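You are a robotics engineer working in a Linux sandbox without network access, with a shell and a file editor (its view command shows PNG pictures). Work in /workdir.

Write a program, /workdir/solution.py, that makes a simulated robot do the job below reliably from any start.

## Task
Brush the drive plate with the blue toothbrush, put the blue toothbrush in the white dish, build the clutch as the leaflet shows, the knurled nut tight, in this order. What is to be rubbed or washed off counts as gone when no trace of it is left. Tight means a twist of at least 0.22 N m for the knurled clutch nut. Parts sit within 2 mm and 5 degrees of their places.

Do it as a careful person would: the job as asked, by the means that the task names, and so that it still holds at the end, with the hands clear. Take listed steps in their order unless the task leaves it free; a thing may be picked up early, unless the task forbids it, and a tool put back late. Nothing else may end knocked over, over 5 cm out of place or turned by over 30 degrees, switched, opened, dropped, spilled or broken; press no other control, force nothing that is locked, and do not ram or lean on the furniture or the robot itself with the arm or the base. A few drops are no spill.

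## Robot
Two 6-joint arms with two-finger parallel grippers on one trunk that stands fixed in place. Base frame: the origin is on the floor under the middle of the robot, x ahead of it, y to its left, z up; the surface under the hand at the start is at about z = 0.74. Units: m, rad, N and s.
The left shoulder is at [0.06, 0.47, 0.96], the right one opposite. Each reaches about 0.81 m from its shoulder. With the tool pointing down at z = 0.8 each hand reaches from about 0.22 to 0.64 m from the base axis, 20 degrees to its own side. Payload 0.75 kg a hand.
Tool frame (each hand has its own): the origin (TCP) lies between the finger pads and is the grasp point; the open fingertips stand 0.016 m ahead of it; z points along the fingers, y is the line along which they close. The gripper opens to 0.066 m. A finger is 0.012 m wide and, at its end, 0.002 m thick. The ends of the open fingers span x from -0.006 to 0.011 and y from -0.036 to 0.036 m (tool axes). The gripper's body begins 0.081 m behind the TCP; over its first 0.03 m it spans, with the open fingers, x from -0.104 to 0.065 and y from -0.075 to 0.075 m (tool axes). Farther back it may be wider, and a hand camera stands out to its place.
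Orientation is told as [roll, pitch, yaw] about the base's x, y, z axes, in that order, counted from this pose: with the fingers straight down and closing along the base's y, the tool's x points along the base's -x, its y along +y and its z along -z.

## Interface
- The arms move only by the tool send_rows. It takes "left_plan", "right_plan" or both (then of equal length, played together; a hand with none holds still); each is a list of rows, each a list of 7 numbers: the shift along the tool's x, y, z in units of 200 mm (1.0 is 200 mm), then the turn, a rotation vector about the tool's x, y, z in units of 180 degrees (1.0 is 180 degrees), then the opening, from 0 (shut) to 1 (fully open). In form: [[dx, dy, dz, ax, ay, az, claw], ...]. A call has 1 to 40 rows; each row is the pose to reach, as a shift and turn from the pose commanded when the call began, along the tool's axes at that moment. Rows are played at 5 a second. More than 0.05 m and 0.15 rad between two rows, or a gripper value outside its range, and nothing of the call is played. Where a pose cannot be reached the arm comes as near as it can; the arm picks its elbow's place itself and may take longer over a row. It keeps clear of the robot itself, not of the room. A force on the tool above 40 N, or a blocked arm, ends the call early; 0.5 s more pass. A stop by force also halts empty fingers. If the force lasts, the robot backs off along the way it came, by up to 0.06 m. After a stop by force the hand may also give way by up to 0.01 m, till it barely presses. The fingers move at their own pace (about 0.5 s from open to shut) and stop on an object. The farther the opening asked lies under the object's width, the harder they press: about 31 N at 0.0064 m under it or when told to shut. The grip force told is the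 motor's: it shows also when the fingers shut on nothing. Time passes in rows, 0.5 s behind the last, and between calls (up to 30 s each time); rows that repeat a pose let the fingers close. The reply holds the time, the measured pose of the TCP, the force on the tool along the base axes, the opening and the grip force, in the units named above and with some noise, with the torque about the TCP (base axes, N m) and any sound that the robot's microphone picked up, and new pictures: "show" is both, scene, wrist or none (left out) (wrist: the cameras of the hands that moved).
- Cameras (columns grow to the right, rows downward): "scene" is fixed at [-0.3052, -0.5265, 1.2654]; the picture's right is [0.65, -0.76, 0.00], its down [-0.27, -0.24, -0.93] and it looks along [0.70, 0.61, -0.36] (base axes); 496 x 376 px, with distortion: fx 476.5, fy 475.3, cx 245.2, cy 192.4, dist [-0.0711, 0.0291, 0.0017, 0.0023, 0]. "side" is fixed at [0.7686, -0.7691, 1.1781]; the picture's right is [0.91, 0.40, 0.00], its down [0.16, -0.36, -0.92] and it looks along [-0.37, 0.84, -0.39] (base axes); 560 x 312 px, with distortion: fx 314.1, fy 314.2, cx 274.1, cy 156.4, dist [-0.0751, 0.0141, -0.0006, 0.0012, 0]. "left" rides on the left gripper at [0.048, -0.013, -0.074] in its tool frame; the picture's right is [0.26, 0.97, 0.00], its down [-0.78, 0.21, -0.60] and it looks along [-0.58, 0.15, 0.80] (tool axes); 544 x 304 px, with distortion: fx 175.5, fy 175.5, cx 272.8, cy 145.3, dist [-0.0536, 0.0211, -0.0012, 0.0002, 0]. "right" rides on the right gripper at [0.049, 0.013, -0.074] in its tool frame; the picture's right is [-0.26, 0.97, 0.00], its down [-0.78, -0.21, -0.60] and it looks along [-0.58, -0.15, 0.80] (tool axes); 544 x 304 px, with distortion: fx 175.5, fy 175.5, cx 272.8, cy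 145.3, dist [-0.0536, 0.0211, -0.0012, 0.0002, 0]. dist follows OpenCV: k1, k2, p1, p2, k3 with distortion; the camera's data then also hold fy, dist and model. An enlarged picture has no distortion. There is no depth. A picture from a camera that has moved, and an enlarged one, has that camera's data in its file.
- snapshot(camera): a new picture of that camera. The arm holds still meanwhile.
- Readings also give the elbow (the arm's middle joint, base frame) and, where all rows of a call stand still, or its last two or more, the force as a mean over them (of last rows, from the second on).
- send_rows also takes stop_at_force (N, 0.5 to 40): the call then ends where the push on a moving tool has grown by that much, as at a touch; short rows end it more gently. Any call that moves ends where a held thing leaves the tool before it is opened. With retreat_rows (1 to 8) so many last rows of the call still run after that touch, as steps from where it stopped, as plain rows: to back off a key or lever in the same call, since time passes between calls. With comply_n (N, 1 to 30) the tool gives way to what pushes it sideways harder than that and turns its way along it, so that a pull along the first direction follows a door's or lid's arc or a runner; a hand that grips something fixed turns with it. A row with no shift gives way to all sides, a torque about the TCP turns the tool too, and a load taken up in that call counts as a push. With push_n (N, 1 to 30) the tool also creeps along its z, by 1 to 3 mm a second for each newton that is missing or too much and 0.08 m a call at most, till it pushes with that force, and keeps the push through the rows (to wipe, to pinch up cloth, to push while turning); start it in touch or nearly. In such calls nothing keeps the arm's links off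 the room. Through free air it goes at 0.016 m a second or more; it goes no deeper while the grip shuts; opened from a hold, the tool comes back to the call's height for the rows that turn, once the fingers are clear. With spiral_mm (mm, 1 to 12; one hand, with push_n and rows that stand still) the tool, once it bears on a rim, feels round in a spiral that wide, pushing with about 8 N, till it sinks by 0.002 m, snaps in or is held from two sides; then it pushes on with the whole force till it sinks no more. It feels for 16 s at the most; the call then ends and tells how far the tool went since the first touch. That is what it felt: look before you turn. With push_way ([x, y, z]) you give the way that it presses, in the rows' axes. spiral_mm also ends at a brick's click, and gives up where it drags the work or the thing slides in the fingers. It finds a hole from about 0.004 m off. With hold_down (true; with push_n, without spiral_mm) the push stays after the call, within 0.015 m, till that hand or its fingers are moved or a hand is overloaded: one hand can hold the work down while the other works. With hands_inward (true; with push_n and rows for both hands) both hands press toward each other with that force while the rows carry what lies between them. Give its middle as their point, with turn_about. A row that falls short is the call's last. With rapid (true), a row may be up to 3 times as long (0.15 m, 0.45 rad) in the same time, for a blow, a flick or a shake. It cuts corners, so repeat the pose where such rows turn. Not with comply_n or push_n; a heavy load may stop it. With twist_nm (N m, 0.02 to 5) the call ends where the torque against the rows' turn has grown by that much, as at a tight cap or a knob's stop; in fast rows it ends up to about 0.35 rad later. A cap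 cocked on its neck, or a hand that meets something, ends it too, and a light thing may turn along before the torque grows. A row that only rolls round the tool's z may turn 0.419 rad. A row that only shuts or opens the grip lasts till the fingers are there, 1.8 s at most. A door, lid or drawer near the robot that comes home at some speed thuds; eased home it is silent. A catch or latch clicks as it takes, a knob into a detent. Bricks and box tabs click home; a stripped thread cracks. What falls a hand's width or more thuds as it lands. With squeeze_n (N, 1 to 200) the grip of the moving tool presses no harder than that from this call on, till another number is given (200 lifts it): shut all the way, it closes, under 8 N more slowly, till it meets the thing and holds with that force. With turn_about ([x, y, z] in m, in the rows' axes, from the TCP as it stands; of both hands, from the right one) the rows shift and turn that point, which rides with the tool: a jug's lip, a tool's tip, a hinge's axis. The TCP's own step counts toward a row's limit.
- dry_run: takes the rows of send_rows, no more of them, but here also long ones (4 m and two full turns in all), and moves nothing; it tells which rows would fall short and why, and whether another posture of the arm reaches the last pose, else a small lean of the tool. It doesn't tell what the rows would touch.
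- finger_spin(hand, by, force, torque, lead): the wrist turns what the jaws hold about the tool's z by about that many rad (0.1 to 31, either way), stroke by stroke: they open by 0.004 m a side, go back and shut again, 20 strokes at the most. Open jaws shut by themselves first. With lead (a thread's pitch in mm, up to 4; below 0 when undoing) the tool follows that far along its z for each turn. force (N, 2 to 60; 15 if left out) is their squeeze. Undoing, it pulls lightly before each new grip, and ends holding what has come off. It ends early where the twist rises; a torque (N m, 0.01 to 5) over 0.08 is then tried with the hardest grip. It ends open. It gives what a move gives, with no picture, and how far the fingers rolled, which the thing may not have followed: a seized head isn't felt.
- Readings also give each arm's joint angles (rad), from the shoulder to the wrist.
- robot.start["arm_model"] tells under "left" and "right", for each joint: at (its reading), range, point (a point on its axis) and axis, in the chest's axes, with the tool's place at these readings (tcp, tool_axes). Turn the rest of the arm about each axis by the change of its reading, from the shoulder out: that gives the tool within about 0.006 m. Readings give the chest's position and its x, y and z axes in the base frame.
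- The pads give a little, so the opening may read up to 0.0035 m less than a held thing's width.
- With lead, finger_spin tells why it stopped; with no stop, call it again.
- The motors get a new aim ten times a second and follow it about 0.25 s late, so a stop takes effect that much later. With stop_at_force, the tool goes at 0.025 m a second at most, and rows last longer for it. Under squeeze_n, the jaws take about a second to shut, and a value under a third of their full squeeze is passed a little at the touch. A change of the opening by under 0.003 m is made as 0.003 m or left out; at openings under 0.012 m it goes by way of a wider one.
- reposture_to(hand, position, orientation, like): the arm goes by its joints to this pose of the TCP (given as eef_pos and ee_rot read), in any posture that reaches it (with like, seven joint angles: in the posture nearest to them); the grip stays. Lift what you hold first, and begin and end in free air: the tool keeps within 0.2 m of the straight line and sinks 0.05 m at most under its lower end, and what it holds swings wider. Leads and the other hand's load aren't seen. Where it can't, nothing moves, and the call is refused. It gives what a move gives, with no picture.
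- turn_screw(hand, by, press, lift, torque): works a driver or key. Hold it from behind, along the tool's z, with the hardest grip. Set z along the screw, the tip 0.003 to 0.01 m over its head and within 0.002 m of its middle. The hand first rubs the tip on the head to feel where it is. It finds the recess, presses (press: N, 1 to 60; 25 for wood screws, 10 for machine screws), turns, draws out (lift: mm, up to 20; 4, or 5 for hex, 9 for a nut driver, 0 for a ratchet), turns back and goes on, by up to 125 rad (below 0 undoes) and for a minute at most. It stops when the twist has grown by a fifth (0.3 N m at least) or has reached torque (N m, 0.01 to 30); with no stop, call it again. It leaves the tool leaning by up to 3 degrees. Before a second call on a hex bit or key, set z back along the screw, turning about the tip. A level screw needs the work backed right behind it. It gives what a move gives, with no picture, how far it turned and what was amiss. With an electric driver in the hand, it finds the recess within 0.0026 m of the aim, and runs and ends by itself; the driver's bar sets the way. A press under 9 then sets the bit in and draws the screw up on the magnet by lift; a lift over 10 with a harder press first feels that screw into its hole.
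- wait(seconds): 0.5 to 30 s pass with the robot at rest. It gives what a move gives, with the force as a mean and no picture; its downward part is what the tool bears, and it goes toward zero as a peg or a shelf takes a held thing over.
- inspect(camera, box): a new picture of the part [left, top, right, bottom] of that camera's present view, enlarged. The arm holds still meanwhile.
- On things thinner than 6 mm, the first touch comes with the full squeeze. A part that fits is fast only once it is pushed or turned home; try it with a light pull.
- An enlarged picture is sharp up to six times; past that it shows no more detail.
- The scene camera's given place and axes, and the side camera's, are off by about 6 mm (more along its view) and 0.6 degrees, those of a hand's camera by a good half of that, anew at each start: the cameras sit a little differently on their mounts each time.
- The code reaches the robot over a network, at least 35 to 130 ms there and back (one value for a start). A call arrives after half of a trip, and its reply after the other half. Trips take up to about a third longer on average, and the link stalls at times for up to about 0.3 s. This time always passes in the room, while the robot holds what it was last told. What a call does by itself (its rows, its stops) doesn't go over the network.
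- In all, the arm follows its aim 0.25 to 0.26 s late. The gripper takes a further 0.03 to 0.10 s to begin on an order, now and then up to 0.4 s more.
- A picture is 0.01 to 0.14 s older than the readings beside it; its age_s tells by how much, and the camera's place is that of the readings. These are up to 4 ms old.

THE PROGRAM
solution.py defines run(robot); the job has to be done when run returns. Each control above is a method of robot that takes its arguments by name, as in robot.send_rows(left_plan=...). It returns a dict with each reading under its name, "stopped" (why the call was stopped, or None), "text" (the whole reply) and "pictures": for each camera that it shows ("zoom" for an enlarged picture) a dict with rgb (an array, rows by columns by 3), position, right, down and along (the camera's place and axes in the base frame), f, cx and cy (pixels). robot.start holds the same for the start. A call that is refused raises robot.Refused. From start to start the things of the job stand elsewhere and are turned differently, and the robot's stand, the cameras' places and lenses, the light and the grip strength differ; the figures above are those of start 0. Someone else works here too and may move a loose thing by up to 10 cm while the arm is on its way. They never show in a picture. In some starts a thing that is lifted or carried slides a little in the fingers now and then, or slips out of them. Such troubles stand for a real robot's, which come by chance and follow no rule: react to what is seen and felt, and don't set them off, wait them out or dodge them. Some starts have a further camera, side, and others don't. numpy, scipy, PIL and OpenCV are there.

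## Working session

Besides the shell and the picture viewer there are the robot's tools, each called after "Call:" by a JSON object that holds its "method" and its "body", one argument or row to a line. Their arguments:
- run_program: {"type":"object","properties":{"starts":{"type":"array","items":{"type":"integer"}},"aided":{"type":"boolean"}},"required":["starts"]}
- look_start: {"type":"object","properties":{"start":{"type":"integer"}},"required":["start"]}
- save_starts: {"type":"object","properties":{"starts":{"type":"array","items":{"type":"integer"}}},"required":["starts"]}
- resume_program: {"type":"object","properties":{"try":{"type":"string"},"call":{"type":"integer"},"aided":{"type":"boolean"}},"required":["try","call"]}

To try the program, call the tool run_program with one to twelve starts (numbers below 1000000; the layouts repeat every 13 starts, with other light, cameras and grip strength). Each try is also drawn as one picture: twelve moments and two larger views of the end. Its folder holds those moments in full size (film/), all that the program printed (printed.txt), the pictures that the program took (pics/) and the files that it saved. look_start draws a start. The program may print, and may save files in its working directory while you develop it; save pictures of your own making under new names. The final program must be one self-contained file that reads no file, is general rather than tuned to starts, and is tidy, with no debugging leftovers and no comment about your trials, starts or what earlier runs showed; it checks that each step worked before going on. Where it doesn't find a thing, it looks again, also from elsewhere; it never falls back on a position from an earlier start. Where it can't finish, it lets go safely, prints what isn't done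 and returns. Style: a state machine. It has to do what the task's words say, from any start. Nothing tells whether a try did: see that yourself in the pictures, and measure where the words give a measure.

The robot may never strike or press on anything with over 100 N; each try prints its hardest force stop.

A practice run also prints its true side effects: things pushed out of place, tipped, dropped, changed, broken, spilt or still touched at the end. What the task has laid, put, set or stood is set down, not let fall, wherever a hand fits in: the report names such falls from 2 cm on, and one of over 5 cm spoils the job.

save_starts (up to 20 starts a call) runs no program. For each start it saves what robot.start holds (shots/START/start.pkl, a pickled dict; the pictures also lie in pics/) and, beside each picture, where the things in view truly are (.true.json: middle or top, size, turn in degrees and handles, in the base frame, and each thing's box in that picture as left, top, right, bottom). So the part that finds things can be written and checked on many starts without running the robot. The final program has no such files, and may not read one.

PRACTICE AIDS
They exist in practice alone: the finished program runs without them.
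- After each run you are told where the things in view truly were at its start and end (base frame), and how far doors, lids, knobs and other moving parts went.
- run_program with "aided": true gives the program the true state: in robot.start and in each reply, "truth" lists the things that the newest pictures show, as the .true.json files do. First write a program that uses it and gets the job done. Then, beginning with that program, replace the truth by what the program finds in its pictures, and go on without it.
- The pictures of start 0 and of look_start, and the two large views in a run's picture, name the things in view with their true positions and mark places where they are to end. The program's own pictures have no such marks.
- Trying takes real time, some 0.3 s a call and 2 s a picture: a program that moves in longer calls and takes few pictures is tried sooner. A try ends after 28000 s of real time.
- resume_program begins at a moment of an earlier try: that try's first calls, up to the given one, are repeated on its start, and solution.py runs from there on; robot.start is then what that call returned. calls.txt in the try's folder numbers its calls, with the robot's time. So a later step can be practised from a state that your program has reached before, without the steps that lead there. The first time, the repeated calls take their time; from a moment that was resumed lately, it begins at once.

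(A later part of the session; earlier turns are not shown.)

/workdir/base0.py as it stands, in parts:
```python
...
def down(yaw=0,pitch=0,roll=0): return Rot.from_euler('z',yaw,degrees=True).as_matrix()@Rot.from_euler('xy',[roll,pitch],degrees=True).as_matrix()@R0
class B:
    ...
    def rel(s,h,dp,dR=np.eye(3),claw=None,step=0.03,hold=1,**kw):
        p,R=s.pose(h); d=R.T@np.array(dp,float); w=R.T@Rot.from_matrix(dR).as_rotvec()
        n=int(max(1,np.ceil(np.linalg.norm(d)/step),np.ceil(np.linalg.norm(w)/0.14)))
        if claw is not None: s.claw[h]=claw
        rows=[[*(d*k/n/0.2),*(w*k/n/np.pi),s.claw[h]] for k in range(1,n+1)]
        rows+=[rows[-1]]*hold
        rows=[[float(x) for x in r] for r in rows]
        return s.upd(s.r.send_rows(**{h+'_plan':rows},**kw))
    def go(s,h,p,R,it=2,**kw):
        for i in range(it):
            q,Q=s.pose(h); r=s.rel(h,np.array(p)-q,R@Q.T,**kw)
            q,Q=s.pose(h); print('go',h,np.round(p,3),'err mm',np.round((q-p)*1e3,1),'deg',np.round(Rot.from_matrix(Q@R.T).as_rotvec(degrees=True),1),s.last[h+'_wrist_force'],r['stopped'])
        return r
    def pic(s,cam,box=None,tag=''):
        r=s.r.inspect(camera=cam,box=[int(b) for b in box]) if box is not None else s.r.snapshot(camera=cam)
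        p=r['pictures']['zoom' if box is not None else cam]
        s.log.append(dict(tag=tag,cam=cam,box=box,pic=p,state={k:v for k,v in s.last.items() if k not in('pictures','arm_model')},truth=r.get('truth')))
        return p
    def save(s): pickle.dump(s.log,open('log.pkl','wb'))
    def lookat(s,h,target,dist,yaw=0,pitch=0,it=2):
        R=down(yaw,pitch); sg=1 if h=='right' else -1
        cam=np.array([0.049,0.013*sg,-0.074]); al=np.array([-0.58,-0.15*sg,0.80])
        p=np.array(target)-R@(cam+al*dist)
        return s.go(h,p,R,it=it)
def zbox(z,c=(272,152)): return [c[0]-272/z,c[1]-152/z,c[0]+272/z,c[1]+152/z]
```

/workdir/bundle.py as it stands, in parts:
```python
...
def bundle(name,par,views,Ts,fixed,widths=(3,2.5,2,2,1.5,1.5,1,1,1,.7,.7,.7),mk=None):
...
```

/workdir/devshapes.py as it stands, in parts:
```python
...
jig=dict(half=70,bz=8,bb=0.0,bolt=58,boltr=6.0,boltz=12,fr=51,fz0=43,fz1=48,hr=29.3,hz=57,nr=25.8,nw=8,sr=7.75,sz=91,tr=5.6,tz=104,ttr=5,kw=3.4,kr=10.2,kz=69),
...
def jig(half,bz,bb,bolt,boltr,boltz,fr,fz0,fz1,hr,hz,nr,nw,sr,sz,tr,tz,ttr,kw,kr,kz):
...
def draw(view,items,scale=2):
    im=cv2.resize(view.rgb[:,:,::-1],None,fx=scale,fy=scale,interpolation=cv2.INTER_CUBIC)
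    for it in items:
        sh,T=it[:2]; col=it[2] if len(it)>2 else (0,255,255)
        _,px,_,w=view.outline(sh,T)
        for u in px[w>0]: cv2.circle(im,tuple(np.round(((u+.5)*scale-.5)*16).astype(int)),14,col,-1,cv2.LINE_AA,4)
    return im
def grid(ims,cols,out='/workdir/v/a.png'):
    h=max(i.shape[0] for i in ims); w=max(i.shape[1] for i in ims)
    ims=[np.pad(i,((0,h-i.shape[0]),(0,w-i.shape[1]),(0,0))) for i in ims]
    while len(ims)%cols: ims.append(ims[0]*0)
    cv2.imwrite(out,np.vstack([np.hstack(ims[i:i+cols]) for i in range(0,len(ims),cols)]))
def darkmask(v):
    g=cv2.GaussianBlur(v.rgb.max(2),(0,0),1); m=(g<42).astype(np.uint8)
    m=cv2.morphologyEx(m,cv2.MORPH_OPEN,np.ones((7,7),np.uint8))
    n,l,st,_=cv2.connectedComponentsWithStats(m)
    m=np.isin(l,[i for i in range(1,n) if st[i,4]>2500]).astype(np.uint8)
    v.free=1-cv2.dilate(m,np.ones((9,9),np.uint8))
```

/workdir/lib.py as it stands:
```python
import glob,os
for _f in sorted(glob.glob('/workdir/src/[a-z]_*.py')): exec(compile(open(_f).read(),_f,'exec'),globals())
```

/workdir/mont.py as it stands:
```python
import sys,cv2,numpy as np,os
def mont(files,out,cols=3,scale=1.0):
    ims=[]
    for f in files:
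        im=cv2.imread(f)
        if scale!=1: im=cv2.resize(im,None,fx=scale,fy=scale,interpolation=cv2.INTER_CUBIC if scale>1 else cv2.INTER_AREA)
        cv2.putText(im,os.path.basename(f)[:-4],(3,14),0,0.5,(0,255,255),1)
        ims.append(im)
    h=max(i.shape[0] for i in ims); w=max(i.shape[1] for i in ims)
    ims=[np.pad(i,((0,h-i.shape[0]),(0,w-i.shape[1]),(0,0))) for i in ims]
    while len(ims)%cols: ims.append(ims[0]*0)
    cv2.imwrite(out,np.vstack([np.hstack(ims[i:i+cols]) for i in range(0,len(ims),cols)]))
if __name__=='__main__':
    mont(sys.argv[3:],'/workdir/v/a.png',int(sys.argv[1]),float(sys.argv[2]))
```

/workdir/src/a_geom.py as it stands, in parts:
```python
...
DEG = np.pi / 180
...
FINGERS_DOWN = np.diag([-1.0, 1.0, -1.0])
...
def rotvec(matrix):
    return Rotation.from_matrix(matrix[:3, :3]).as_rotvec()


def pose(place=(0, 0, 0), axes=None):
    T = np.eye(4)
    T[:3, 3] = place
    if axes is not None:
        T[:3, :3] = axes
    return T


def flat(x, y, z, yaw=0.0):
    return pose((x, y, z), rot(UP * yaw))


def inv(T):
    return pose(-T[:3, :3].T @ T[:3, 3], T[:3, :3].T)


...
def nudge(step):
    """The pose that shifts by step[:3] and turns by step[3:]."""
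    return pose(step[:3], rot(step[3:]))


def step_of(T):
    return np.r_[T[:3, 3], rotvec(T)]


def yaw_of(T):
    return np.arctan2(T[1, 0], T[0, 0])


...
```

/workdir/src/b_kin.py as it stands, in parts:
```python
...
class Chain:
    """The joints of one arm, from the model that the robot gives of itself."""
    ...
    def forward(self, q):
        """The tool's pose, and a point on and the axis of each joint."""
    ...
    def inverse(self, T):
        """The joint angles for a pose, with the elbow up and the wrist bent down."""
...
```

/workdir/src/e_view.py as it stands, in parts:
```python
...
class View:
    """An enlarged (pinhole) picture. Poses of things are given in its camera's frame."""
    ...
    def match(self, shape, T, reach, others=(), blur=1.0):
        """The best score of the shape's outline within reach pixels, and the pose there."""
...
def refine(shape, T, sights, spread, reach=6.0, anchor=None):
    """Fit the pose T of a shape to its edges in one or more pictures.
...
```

View /workdir/v/a.png

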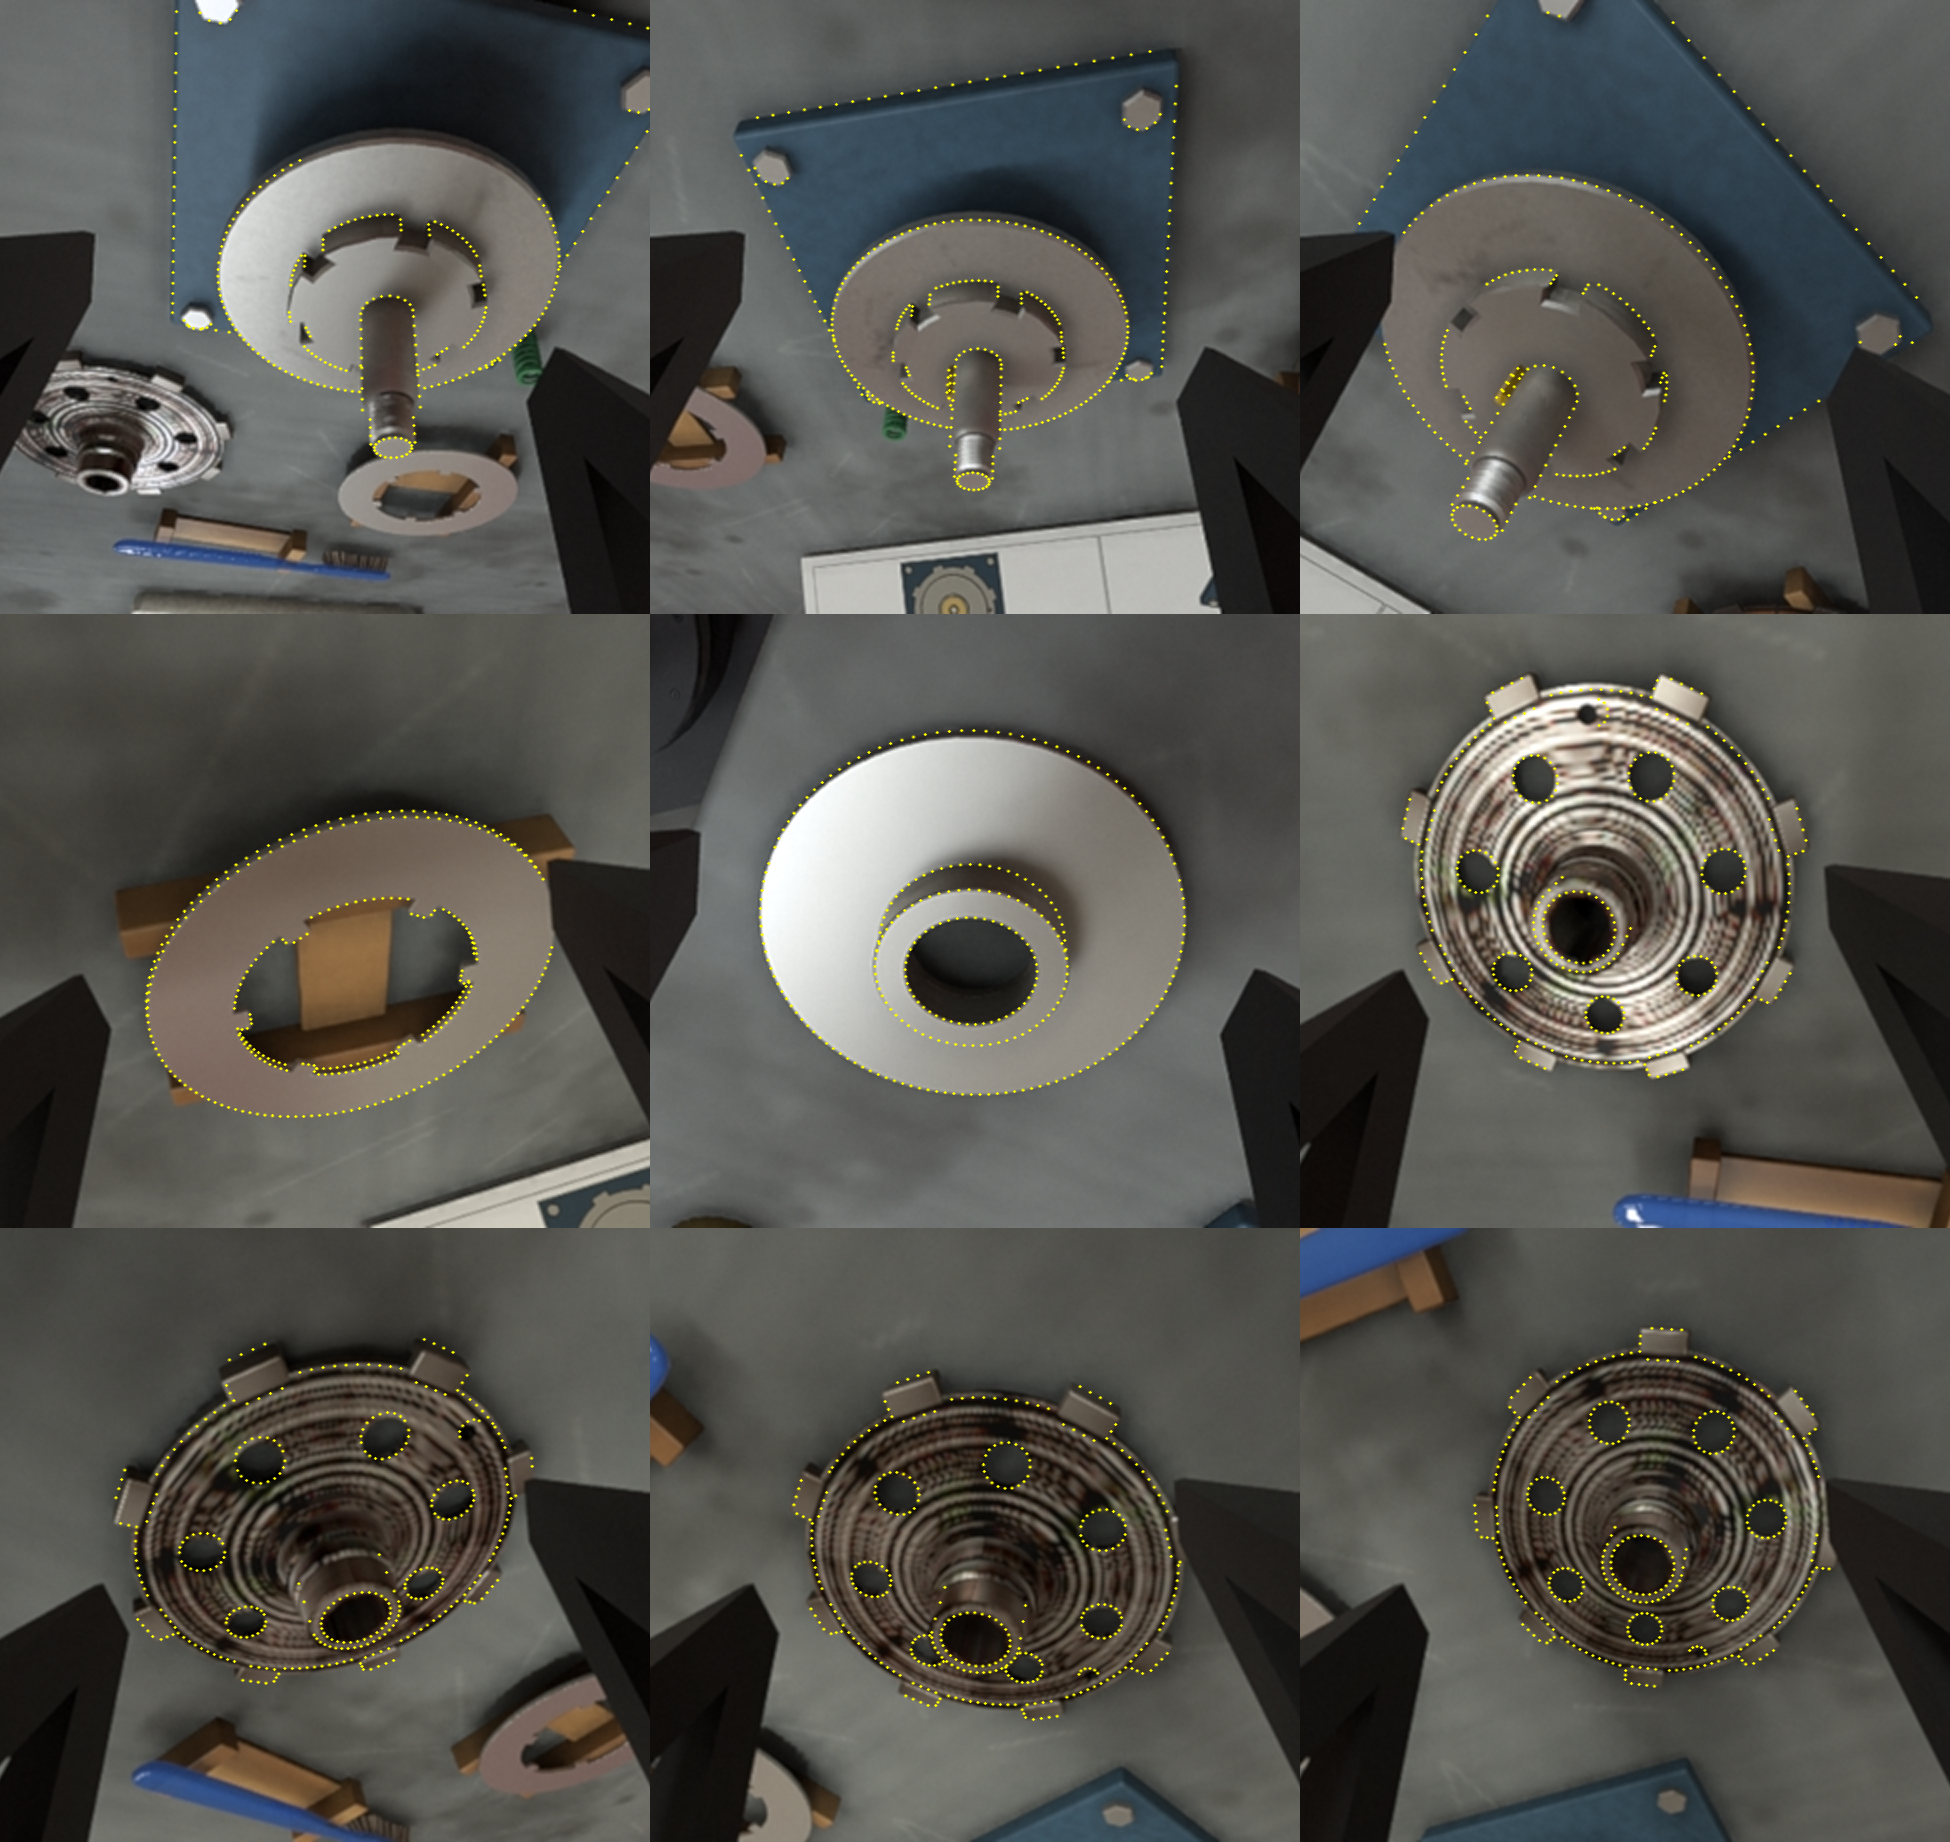

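```bash
cd /workdir; cat > t2.py <<'EOF'
from bundle import *
import pickle
F=pickle.load(open('fit1.pkl','rb')); res=pickle.load(open('fit2.pkl','rb'))
par,Ts=res['jig']; 
for k in('bz','bb','boltz','fz1','hz','tz'): par[k]+=2
par.update(fz0=41,sz=90,kz=68,bb=0)
E=[e for n,e,T in F if n=='jig']
vs=[View(e['pic']) for e in E]; [darkmask(v) for v in vs]; Ts=[T@flat(0,0,-.002) for T in Ts]
L=pickle.load(open('runs/005_start8/log.pkl','rb'))
sh=jig(**par)
for i in (0,):
    v=View(L[i]['pic']); s,T=v.match(sh,inv(v.told)@flat(.514,.09,.74),40); f=refine(sh,T,[(v,np.eye(4),[])],[.01]*3+[.01]*3,6); print(s,f.share,step_of(v.told@f.T)); vs+=[v]*3; Ts+=[f.T]*3
par,Ts=bundle('jig',par,vs,Ts,['half','bb'])
pickle.dump((par,Ts),open('fit3.pkl','wb'))
grid([draw(vs[-1],[(jig(**par),Ts[-1])],2.4),draw(vs[0],[(jig(**par),Ts[0])],3)[:,400:1200]],2)
ch=Chain(pickle.load(open('shots/2/start.pkl','rb'))['arm_model']['left'],np.array([0,0,.96]))
Jw=np.mean([(v.told@T)[:3,3] for v,T in zip(vs[:14],Ts)],0); print(Jw)
for e,v,T in zip(E,vs,Ts):
    st=e['state']; tool=pose(st['left_eef_pos'],Rotation.from_euler('xyz',st['left_ee_rot']).as_matrix()@FINGERS_DOWN)
    true=flat(.47,.167,.74)@inv(T)@inv(v.told)@tool
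    print(np.round(np.array(st['left_joint angles'])[ch.JOINTS],2),'dp',np.round((true[:3,3]-tool[:3,3])*1e3,1),'dR',np.round(rotvec(true@inv(tool))/DEG,2),'dq',np.round((ch.inverse(true)-ch.inverse(tool))/DEG,2))
EOF
python3 t2.py
```

```text
0.20017230490793694 0.8297721606457221 [ 0.52369119  0.12233508  0.73195459 -0.01303724  0.00342006  0.00382283]
jig bz=10.15(0.11) bolt=59.70(0.04) boltr=5.39(0.04) boltz=15.33(0.10) fr=52.09(0.02) fz0=41.25(0.09) fz1=46.44(0.10) hr=29.91(0.02) hz=55.75(0.10) nr=25.57(0.04) nw=8.20(0.09) sr=8.05(0.02) sz=90.00(1.00) tr=5.80(0.04) tz=103.62(0.12) ttr=5.03(0.03) kw=3.63(0.11) kr=9.86(0.07) kz=68.00(1.00) share 0.86
[0.47615284 0.17197307 0.73968726]
[ 0.42  0.28  1.84  0.34  0.86 -1.42] dp [ 2.1 -3.4  2.9] dR [-2.03  0.57  0.45] dq [-0.62  0.23 -0.53  2.69  0.44 -1.52]
[ 0.85  0.73  1.12 -0.36  1.59 -0.59] dp [-1.8  0.1 -1. ] dR [-0.9   2.91  0.03] dq [-0.8   0.55 -1.2   2.41  1.31 -2.03]
[ 0.75  0.73  1.04 -0.18  1.65 -0.52] dp [-1.1 -1.1  1.1] dR [-1.24  2.67 -0.44] dq [-0.75  0.78 -1.73  2.26  1.78 -1.99]
[ 0.59  0.72  0.98  0.13  1.74 -0.09] dp [ 0.  -2.4  4.3] dR [-1.98  2.32 -0.77] dq [-0.72  1.17 -2.5   2.46  2.43 -1.49]
[ 0.84  0.14  1.99 -0.27  0.74  0.56] dp [0.7 1.6 0.2] dR [-0.01  2.05  0.93] dq [-0.91  0.47 -1.2   2.66  1.86 -1.85]
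[0.62 0.18 1.95 0.21 0.73 0.12] dp [ 1.9 -0.7  1.4] dR [-1.13  1.49  0.42] dq [-0.93  0.48 -0.92  2.46  1.3  -1.66]
[0.54 0.84 0.89 0.28 1.73 0.39] dp [ 0.7 -1.9  5. ] dR [-2.38  2.21 -0.82] dq [-0.8   1.33 -2.71  2.64  2.61 -1.39]
[ 0.8   0.52  1.43 -0.11  1.2   1.09] dp [-1.4  0.1 -0.3] dR [-0.71  2.47  0.12] dq [-0.82  0.59 -1.07  2.44  1.57 -1.74]
[ 0.84  0.78  0.84 -0.12  1.74  1.24] dp [-2.7 -1.2  1.7] dR [-0.8   3.18 -0.7 ] dq [-0.66  1.29 -2.66  2.5   2.75 -1.79]
[ 0.76  0.36  1.79 -0.09  0.73  1.28] dp [ 0.5  1.5 -0.7] dR [-0.4   2.05  0.55] dq [-0.92  0.51 -0.97  2.69  1.6  -1.98]
[0.61 0.72 1.01 0.2  1.57 1.22] dp [-0.3 -1.3  4.3] dR [-2.26  2.68 -0.89] dq [-1.01  1.08 -2.2   3.03  2.52 -1.86]
[0.7  0.62 1.17 0.1  1.39 1.58] dp [-1.7 -1.2  2.5] dR [-1.74  2.81 -0.68] dq [-0.96  0.71 -1.46  3.05  2.07 -2.06]
[0.42 0.6  1.21 0.52 1.41 1.39] dp [ 1.  -2.5  7.4] dR [-2.6   1.3  -0.64] dq [-0.74  0.64 -1.57  2.67  1.96 -1.19]
[0.68 0.49 1.45 0.11 1.08 1.9 ] dp [-1.1 -1.3  1.3] dR [-1.72  2.31 -0.25] dq [-0.96  0.46 -0.85  3.16  1.43 -2.18]
```

View /workdir/v/a.png

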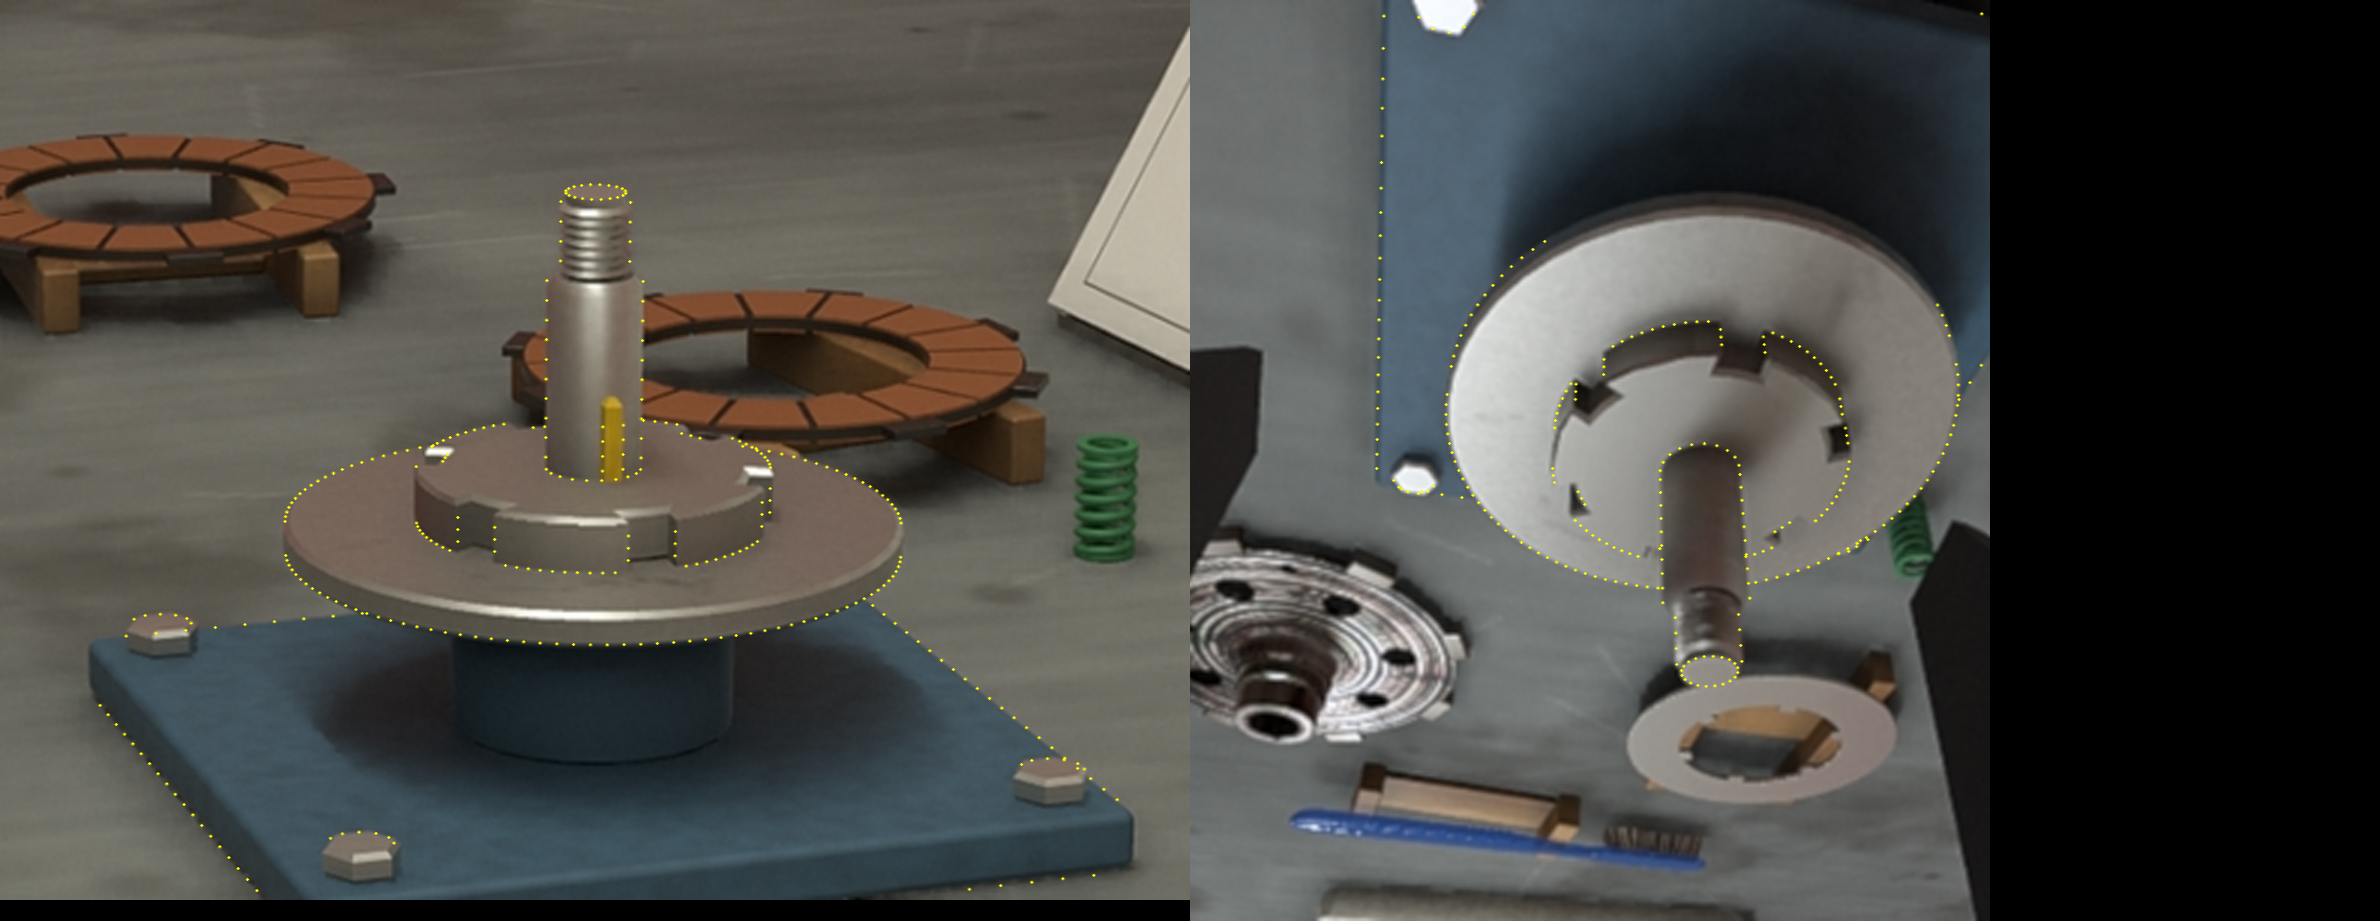

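```bash
cd /workdir; cat > t3.py <<'EOF'
from devshapes import *
import pickle
from scipy.optimize import least_squares
F=pickle.load(open('fit1.pkl','rb')); par,Ts=pickle.load(open('fit3.pkl','rb')); res=pickle.load(open('fit2.pkl','rb'))
ch=Chain(pickle.load(open('shots/2/start.pkl','rb'))['arm_model']['left'],np.array([0,0,.96]))
D=[]
for name,TT in (('jig',Ts),('friction',res['friction'][1]),('cover',res['cover'][1])):
    E=[e for n,e,T in F if n==name]
    for e,T in zip(E,TT):
        st=e['state']; tool=pose(st['left_eef_pos'],Rotation.from_euler('xyz',st['left_ee_rot']).as_matrix()@FINGERS_DOWN)
        v=View(e['pic']); D.append((name,ch.inverse(tool),inv(tool)@v.told,T))
M=D[0][2]; print(np.round(np.std([step_of(inv(M)@d[2]) for d in D],0)*1e3,2)); M=M@nudge(np.mean([step_of(inv(M)@d[2]) for d in D],0)); print(M.round(4))
def grav(q):
    T,P,A=ch.forward(q); ms=[(0.5*(P[1]+P[2]),.8,1),(P[2]*.4+P[4]*.6,.75,2),(P[4]*.6+T[:3,3]*.4,.7,5)]
    return np.array([sum(np.cross(c-P[j],[0,0,-9.81*m])@A[j] for c,m,k in ms if k>=j) for j in range(6)])
G=[grav(d[1]) for d in D]; print(np.round(G[:3],2))
for label,use in dict(joints=[1,0,0,0],jm=[1,1,0,0],jmb=[1,1,1,0],jmg=[1,1,0,1],jmbg=[1,1,1,1]).items():
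    def res_(x,show=False):
        dq=x[:6]; m=x[6:12]*use[1]; b=x[12:18]*use[2]; c=x[18:24]*use[3]
        W=dict(jig=flat(*x[24:26],.74,x[26]*0),friction=flat(.539,.347,.754),cover=flat(.283,.278,.74))
        out=[]
        for (n,q,_,T),g in zip(D,G):
            X=nudge(b)@ch.forward(q+dq+c*g)[0]@M@nudge(m)@T
            e=np.r_[(X[:3,3]-W[n][:3,3])/3e-4,X[:2,2]/2e-3,yaw_of(X)/2e-3 if n=='jig' else 0]
            out.append(e if n=='jig' else e*.6)
        if show: print(label,'rms mm',np.round(np.sqrt(np.mean(np.square(out),0))[:3]*.3,2),'deg',np.round(np.sqrt(np.mean(np.square(out),0))[3:]*2e-3/DEG,2),'\n  dq',np.round(dq/DEG,2),'m',np.round(m[:3]*1e3,1),np.round(m[3:]/DEG,2),'b',np.round(b[:3]*1e3,1),np.round(b[3:]/DEG,2),'c deg/Nm',np.round(c/DEG,2),x[24:26].round(4))
        return np.r_[np.ravel(out),x[:6]/.05,x[6:9]/.003,x[9:12]/.006,x[12:15]/.01,x[15:18]/.01,x[18:24]/.05,x[26]]
    r=least_squares(res_,np.r_[np.zeros(24),.47,.167,0],x_scale=.01); res_(r.x,True)
EOF
python3 t3.py
```

```text
[0.26 0.32 0.15 1.22 0.62 0.98]
[[ 2.561e-01 -7.758e-01 -5.767e-01  4.850e-02]
 [ 9.667e-01  2.051e-01  1.533e-01 -1.270e-02]
 [-7.000e-04 -5.967e-01  8.024e-01 -7.380e-02]
 [ 0.000e+00  0.000e+00  0.000e+00  1.000e+00]]
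[[ 0.    5.54  2.99 -0.12  0.07 -0.  ]
 [ 0.    7.53  3.11  0.19 -0.16  0.  ]
 [ 0.    7.59  3.17  0.1  -0.15  0.  ]]
joints rms mm [1.11 0.8  0.72] deg [0.25 0.2  0.2 ] 
  dq [-1.    0.23 -0.63  2.59  1.4  -1.81] m [ 0. -0. -0.] [ 0. -0. -0.] b [0. 0. 0.] [0. 0. 0.] c deg/Nm [0. 0. 0. 0. 0. 0.] [0.4693 0.1691]
jm rms mm [0.37 0.4  0.67] deg [0.18 0.17 0.08] 
  dq [-1.11 -0.   -0.35  2.73  1.15 -2.05] m [0.1 0.5 0.9] [0.07 0.33 0.28] b [-0.  0. -0.] [-0.  0. -0.] c deg/Nm [ 0. -0. -0.  0. -0.  0.] [0.4698 0.17  ]
jmb rms mm [0.3  0.25 0.56] deg [0.16 0.16 0.09] 
  dq [-0.86 -0.02 -0.26  2.79  1.22 -1.77] m [-0.1  0.5  0.4] [0.04 0.31 0.26] b [ 3.5  0.7 -0.6] [-0.08 -0.09 -0.06] c deg/Nm [-0. -0. -0. -0. -0. -0.] [0.4698 0.1699]
jmg rms mm [0.32 0.37 0.55] deg [0.16 0.2  0.07] 
  dq [-1.13  0.74 -0.45  2.76  1.07 -2.08] m [ 0.1  1.2 -0.2] [0.   0.33 0.28] b [ 0. -0. -0.] [-0. -0. -0.] c deg/Nm [-0.   -0.07 -0.03 -0.58 -0.78 -0.  ] [0.4706 0.1696]
jmbg rms mm [0.25 0.25 0.53] deg [0.15 0.16 0.08] 
  dq [-0.97  0.23 -0.18  2.78  1.12 -1.86] m [-0.   1.1 -0.6] [-0.    0.32  0.27] b [ 4.5 -1.1 -1. ] [-0.15 -0.16 -0.09] c deg/Nm [ 0.   -0.02  0.01 -0.23 -0.88 -0.01] [0.4703 0.17  ]
```

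```bash
cd /workdir
cat src/a_geom.py src/b_kin.py base0.py > solution.py; cat >> solution.py <<'EOF'
def run(robot):
    b=B(robot)
    b.go('left',[0.3,0.45,1.0],down(0),it=1)
    b.lookat('right',[0.495,-0.28,0.744],0.17,pitch=10)
    for h in('right','left'):
        for c in (1,0.6,0.3,0):
            b.rel(h,[0,0,0],claw=c,hold=4)
            b.pic(h,zbox(1.0),'fing'); b.pic(h,zbox(3.5,(272,125)),'tip')
        b.rel(h,[0,0,0],claw=1,hold=3)
    b.go('right',[0.42,-0.1,0.92],down(0),it=1)
    b.lookat('right',[0.371-0.02,0.003,0.75],0.19,pitch=32)
    for c in [(240,105),(300,105),(240,150),(300,150)]: b.pic('right',zbox(4,c),'plate')
    b.pic('right',zbox(2.4,(272,125)),'plate')
    b.lookat('right',[0.462,-0.114,0.755],0.2,yaw=90,pitch=-25)
    b.pic('right',zbox(1.8,(272,110)),'brush')
    b.lookat('right',[0.462,-0.114,0.755],0.25,yaw=90,pitch=30)
    b.pic('right',zbox(2.2,(272,100)),'brush')
    b.go('right',[0.3,-0.45,1.0],down(0),it=1)
    b.go('left',[0.52,0.22,0.9],down(0,-20),it=1)
    b.pic('left',zbox(1.5,(272,145)),'leaf')
    b.save()
EOF
```

```text
(no output)
```

Call:
{"method": "run_program", "body": {
  "starts": [2]
}}

```text
start 2: the program ran to its end; ended at 44 s after 46 calls; force stops 0; side effects: none; picture: runs/007_start2/film.png
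truly, at the start (base frame, m): blue toothbrush middle [0.462, -0.114, 0.755], turned -8.0 degrees; drive plate middle [0.371, 0.003, 0.757], turned -89.0 degrees; brush dish top [0.495, -0.28, 0.744], turned -87.0 degrees; friction disc middle [0.539, 0.347, 0.756], turned -101.0 degrees; steel disc middle [0.545, -0.008, 0.755], turned -91.0 degrees; friction disc middle [0.556, 0.535, 0.756], turned -97.0 degrees; clutch spring middle [0.316, 0.533, 0.751], turned 36.0 degrees; clutch spring middle [0.382, 0.44, 0.751], turned 0.0 degrees; clutch spring middle [0.549, 0.113, 0.751], turned -105.0 degrees; clutch spring middle [0.286, 0.372, 0.751], turned -103.0 degrees; clutch spring middle [0.434, 0.36, 0.751], turned 1.0 degrees; clutch spring middle [0.38, 0.307, 0.751], turned -161.0 degrees; clutch spring middle [0.359, 0.647, 0.751], turned -68.0 degrees; spring cover middle [0.283, 0.278, 0.746], turned -120.0 degrees; knurled clutch nut middle [0.275, 0.129, 0.747], turned 34.0 degrees; brush rest middle [0.441, -0.111, 0.748], turned -8.0 degrees
truly, at the end (base frame, m): blue toothbrush middle [0.462, -0.114, 0.755], turned -8.0 degrees; drive plate middle [0.371, 0.003, 0.757], turned -89.0 degrees; brush dish top [0.495, -0.28, 0.744], turned -87.0 degrees; friction disc middle [0.539, 0.347, 0.756], turned -101.0 degrees; steel disc middle [0.545, -0.008, 0.755], turned -91.0 degrees; friction disc middle [0.556, 0.535, 0.756], turned -97.0 degrees; clutch spring middle [0.316, 0.533, 0.751], turned 36.0 degrees; clutch spring middle [0.382, 0.44, 0.751], turned 0.0 degrees; clutch spring middle [0.549, 0.113, 0.751], turned -105.0 degrees; clutch spring middle [0.286, 0.372, 0.751], turned -103.0 degrees; clutch spring middle [0.434, 0.36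, 0.751], turned 1.0 degrees; clutch spring middle [0.38, 0.307, 0.751], turned -161.0 degrees; clutch spring middle [0.359, 0.647, 0.751], turned -68.0 degrees; spring cover middle [0.283, 0.278, 0.746], turned -120.0 degrees; knurled clutch nut middle [0.275, 0.129, 0.747], turned 34.0 degrees; wooden rest middle [0.539, 0.347, 0.747], turned -101.0 degrees
go left [0.3  0.45 1.  ] err mm [ 0.2 -1.9 -0.8] deg [-0.4  0.1  0. ] [3.8, -1.1, 1.1] None
go right [ 0.457 -0.268  0.814] err mm [-2.   0.6  1.3] deg [ 0.4  0.1 -0.2] [-4.2, -1.9, 0.6] None
go right [ 0.457 -0.268  0.814] err mm [0.2 1.8 0.4] deg [ 0.5 -0.  -0.1] [-4.6, -1.7, 0.6] None
go right [ 0.42 -0.1   0.92] err mm [ 0.6 -0.8 -1.3] deg [-0.1  0.3  0.5] [-5.0, -4.4, -0.7] None
go right [0.34  0.018 0.849] err mm [ 20.9 -27.5  15.9] deg [-0.1 -7.6 -0.3] [-2.0, -2.5, 0.8] None
go right [0.34  0.018 0.849] err mm [ 19.4 -26.5  17.1] deg [ 0.2 -7.4 -0.5] [-2.1, -3.7, 1.7] None
go right [ 0.445 -0.211  0.805] err mm [ -7.7   0.8 -10. ] deg [-0.3  1.7  0. ] [4.8, 1.3, -1.8] None
go right [ 0.445 -0.211  0.805] err mm [-4.5  0.6 -3.2] deg [-0.3  0.5  0.3] [0.1, 0.1, -3.4] None
go right [ 0.438 -0.134  0.912] err mm [ 4.6 -0.5 10.4] deg [ 0.8 -1.6 -0.3] [-4.8, -6.5, -0.9] None
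go right [ 0.438 -0.134  0.912] err mm [ 1.3 -1.5  1.2] deg [-0.2 -0.1 -0.2] [-4.2, -4.2, 0.3] None
go right [ 0.3  -0.45  1.  ] err mm [-1.5  2.3 -1.6] deg [0.3 0.3 0.4] [4.2, 1.7, 1.7] None
go left [0.52 0.22 0.9 ] err mm [-0.3  2.7 -2.8] deg [0.3 0.5 0.2] [-5.2, 3.1, 0.6] None
```

```bash
cd /workdir; python3 mont.py 4 0.9 $(ls runs/007_start2/pics/*.png | grep -v 000_)
```

```text
(no output)
```

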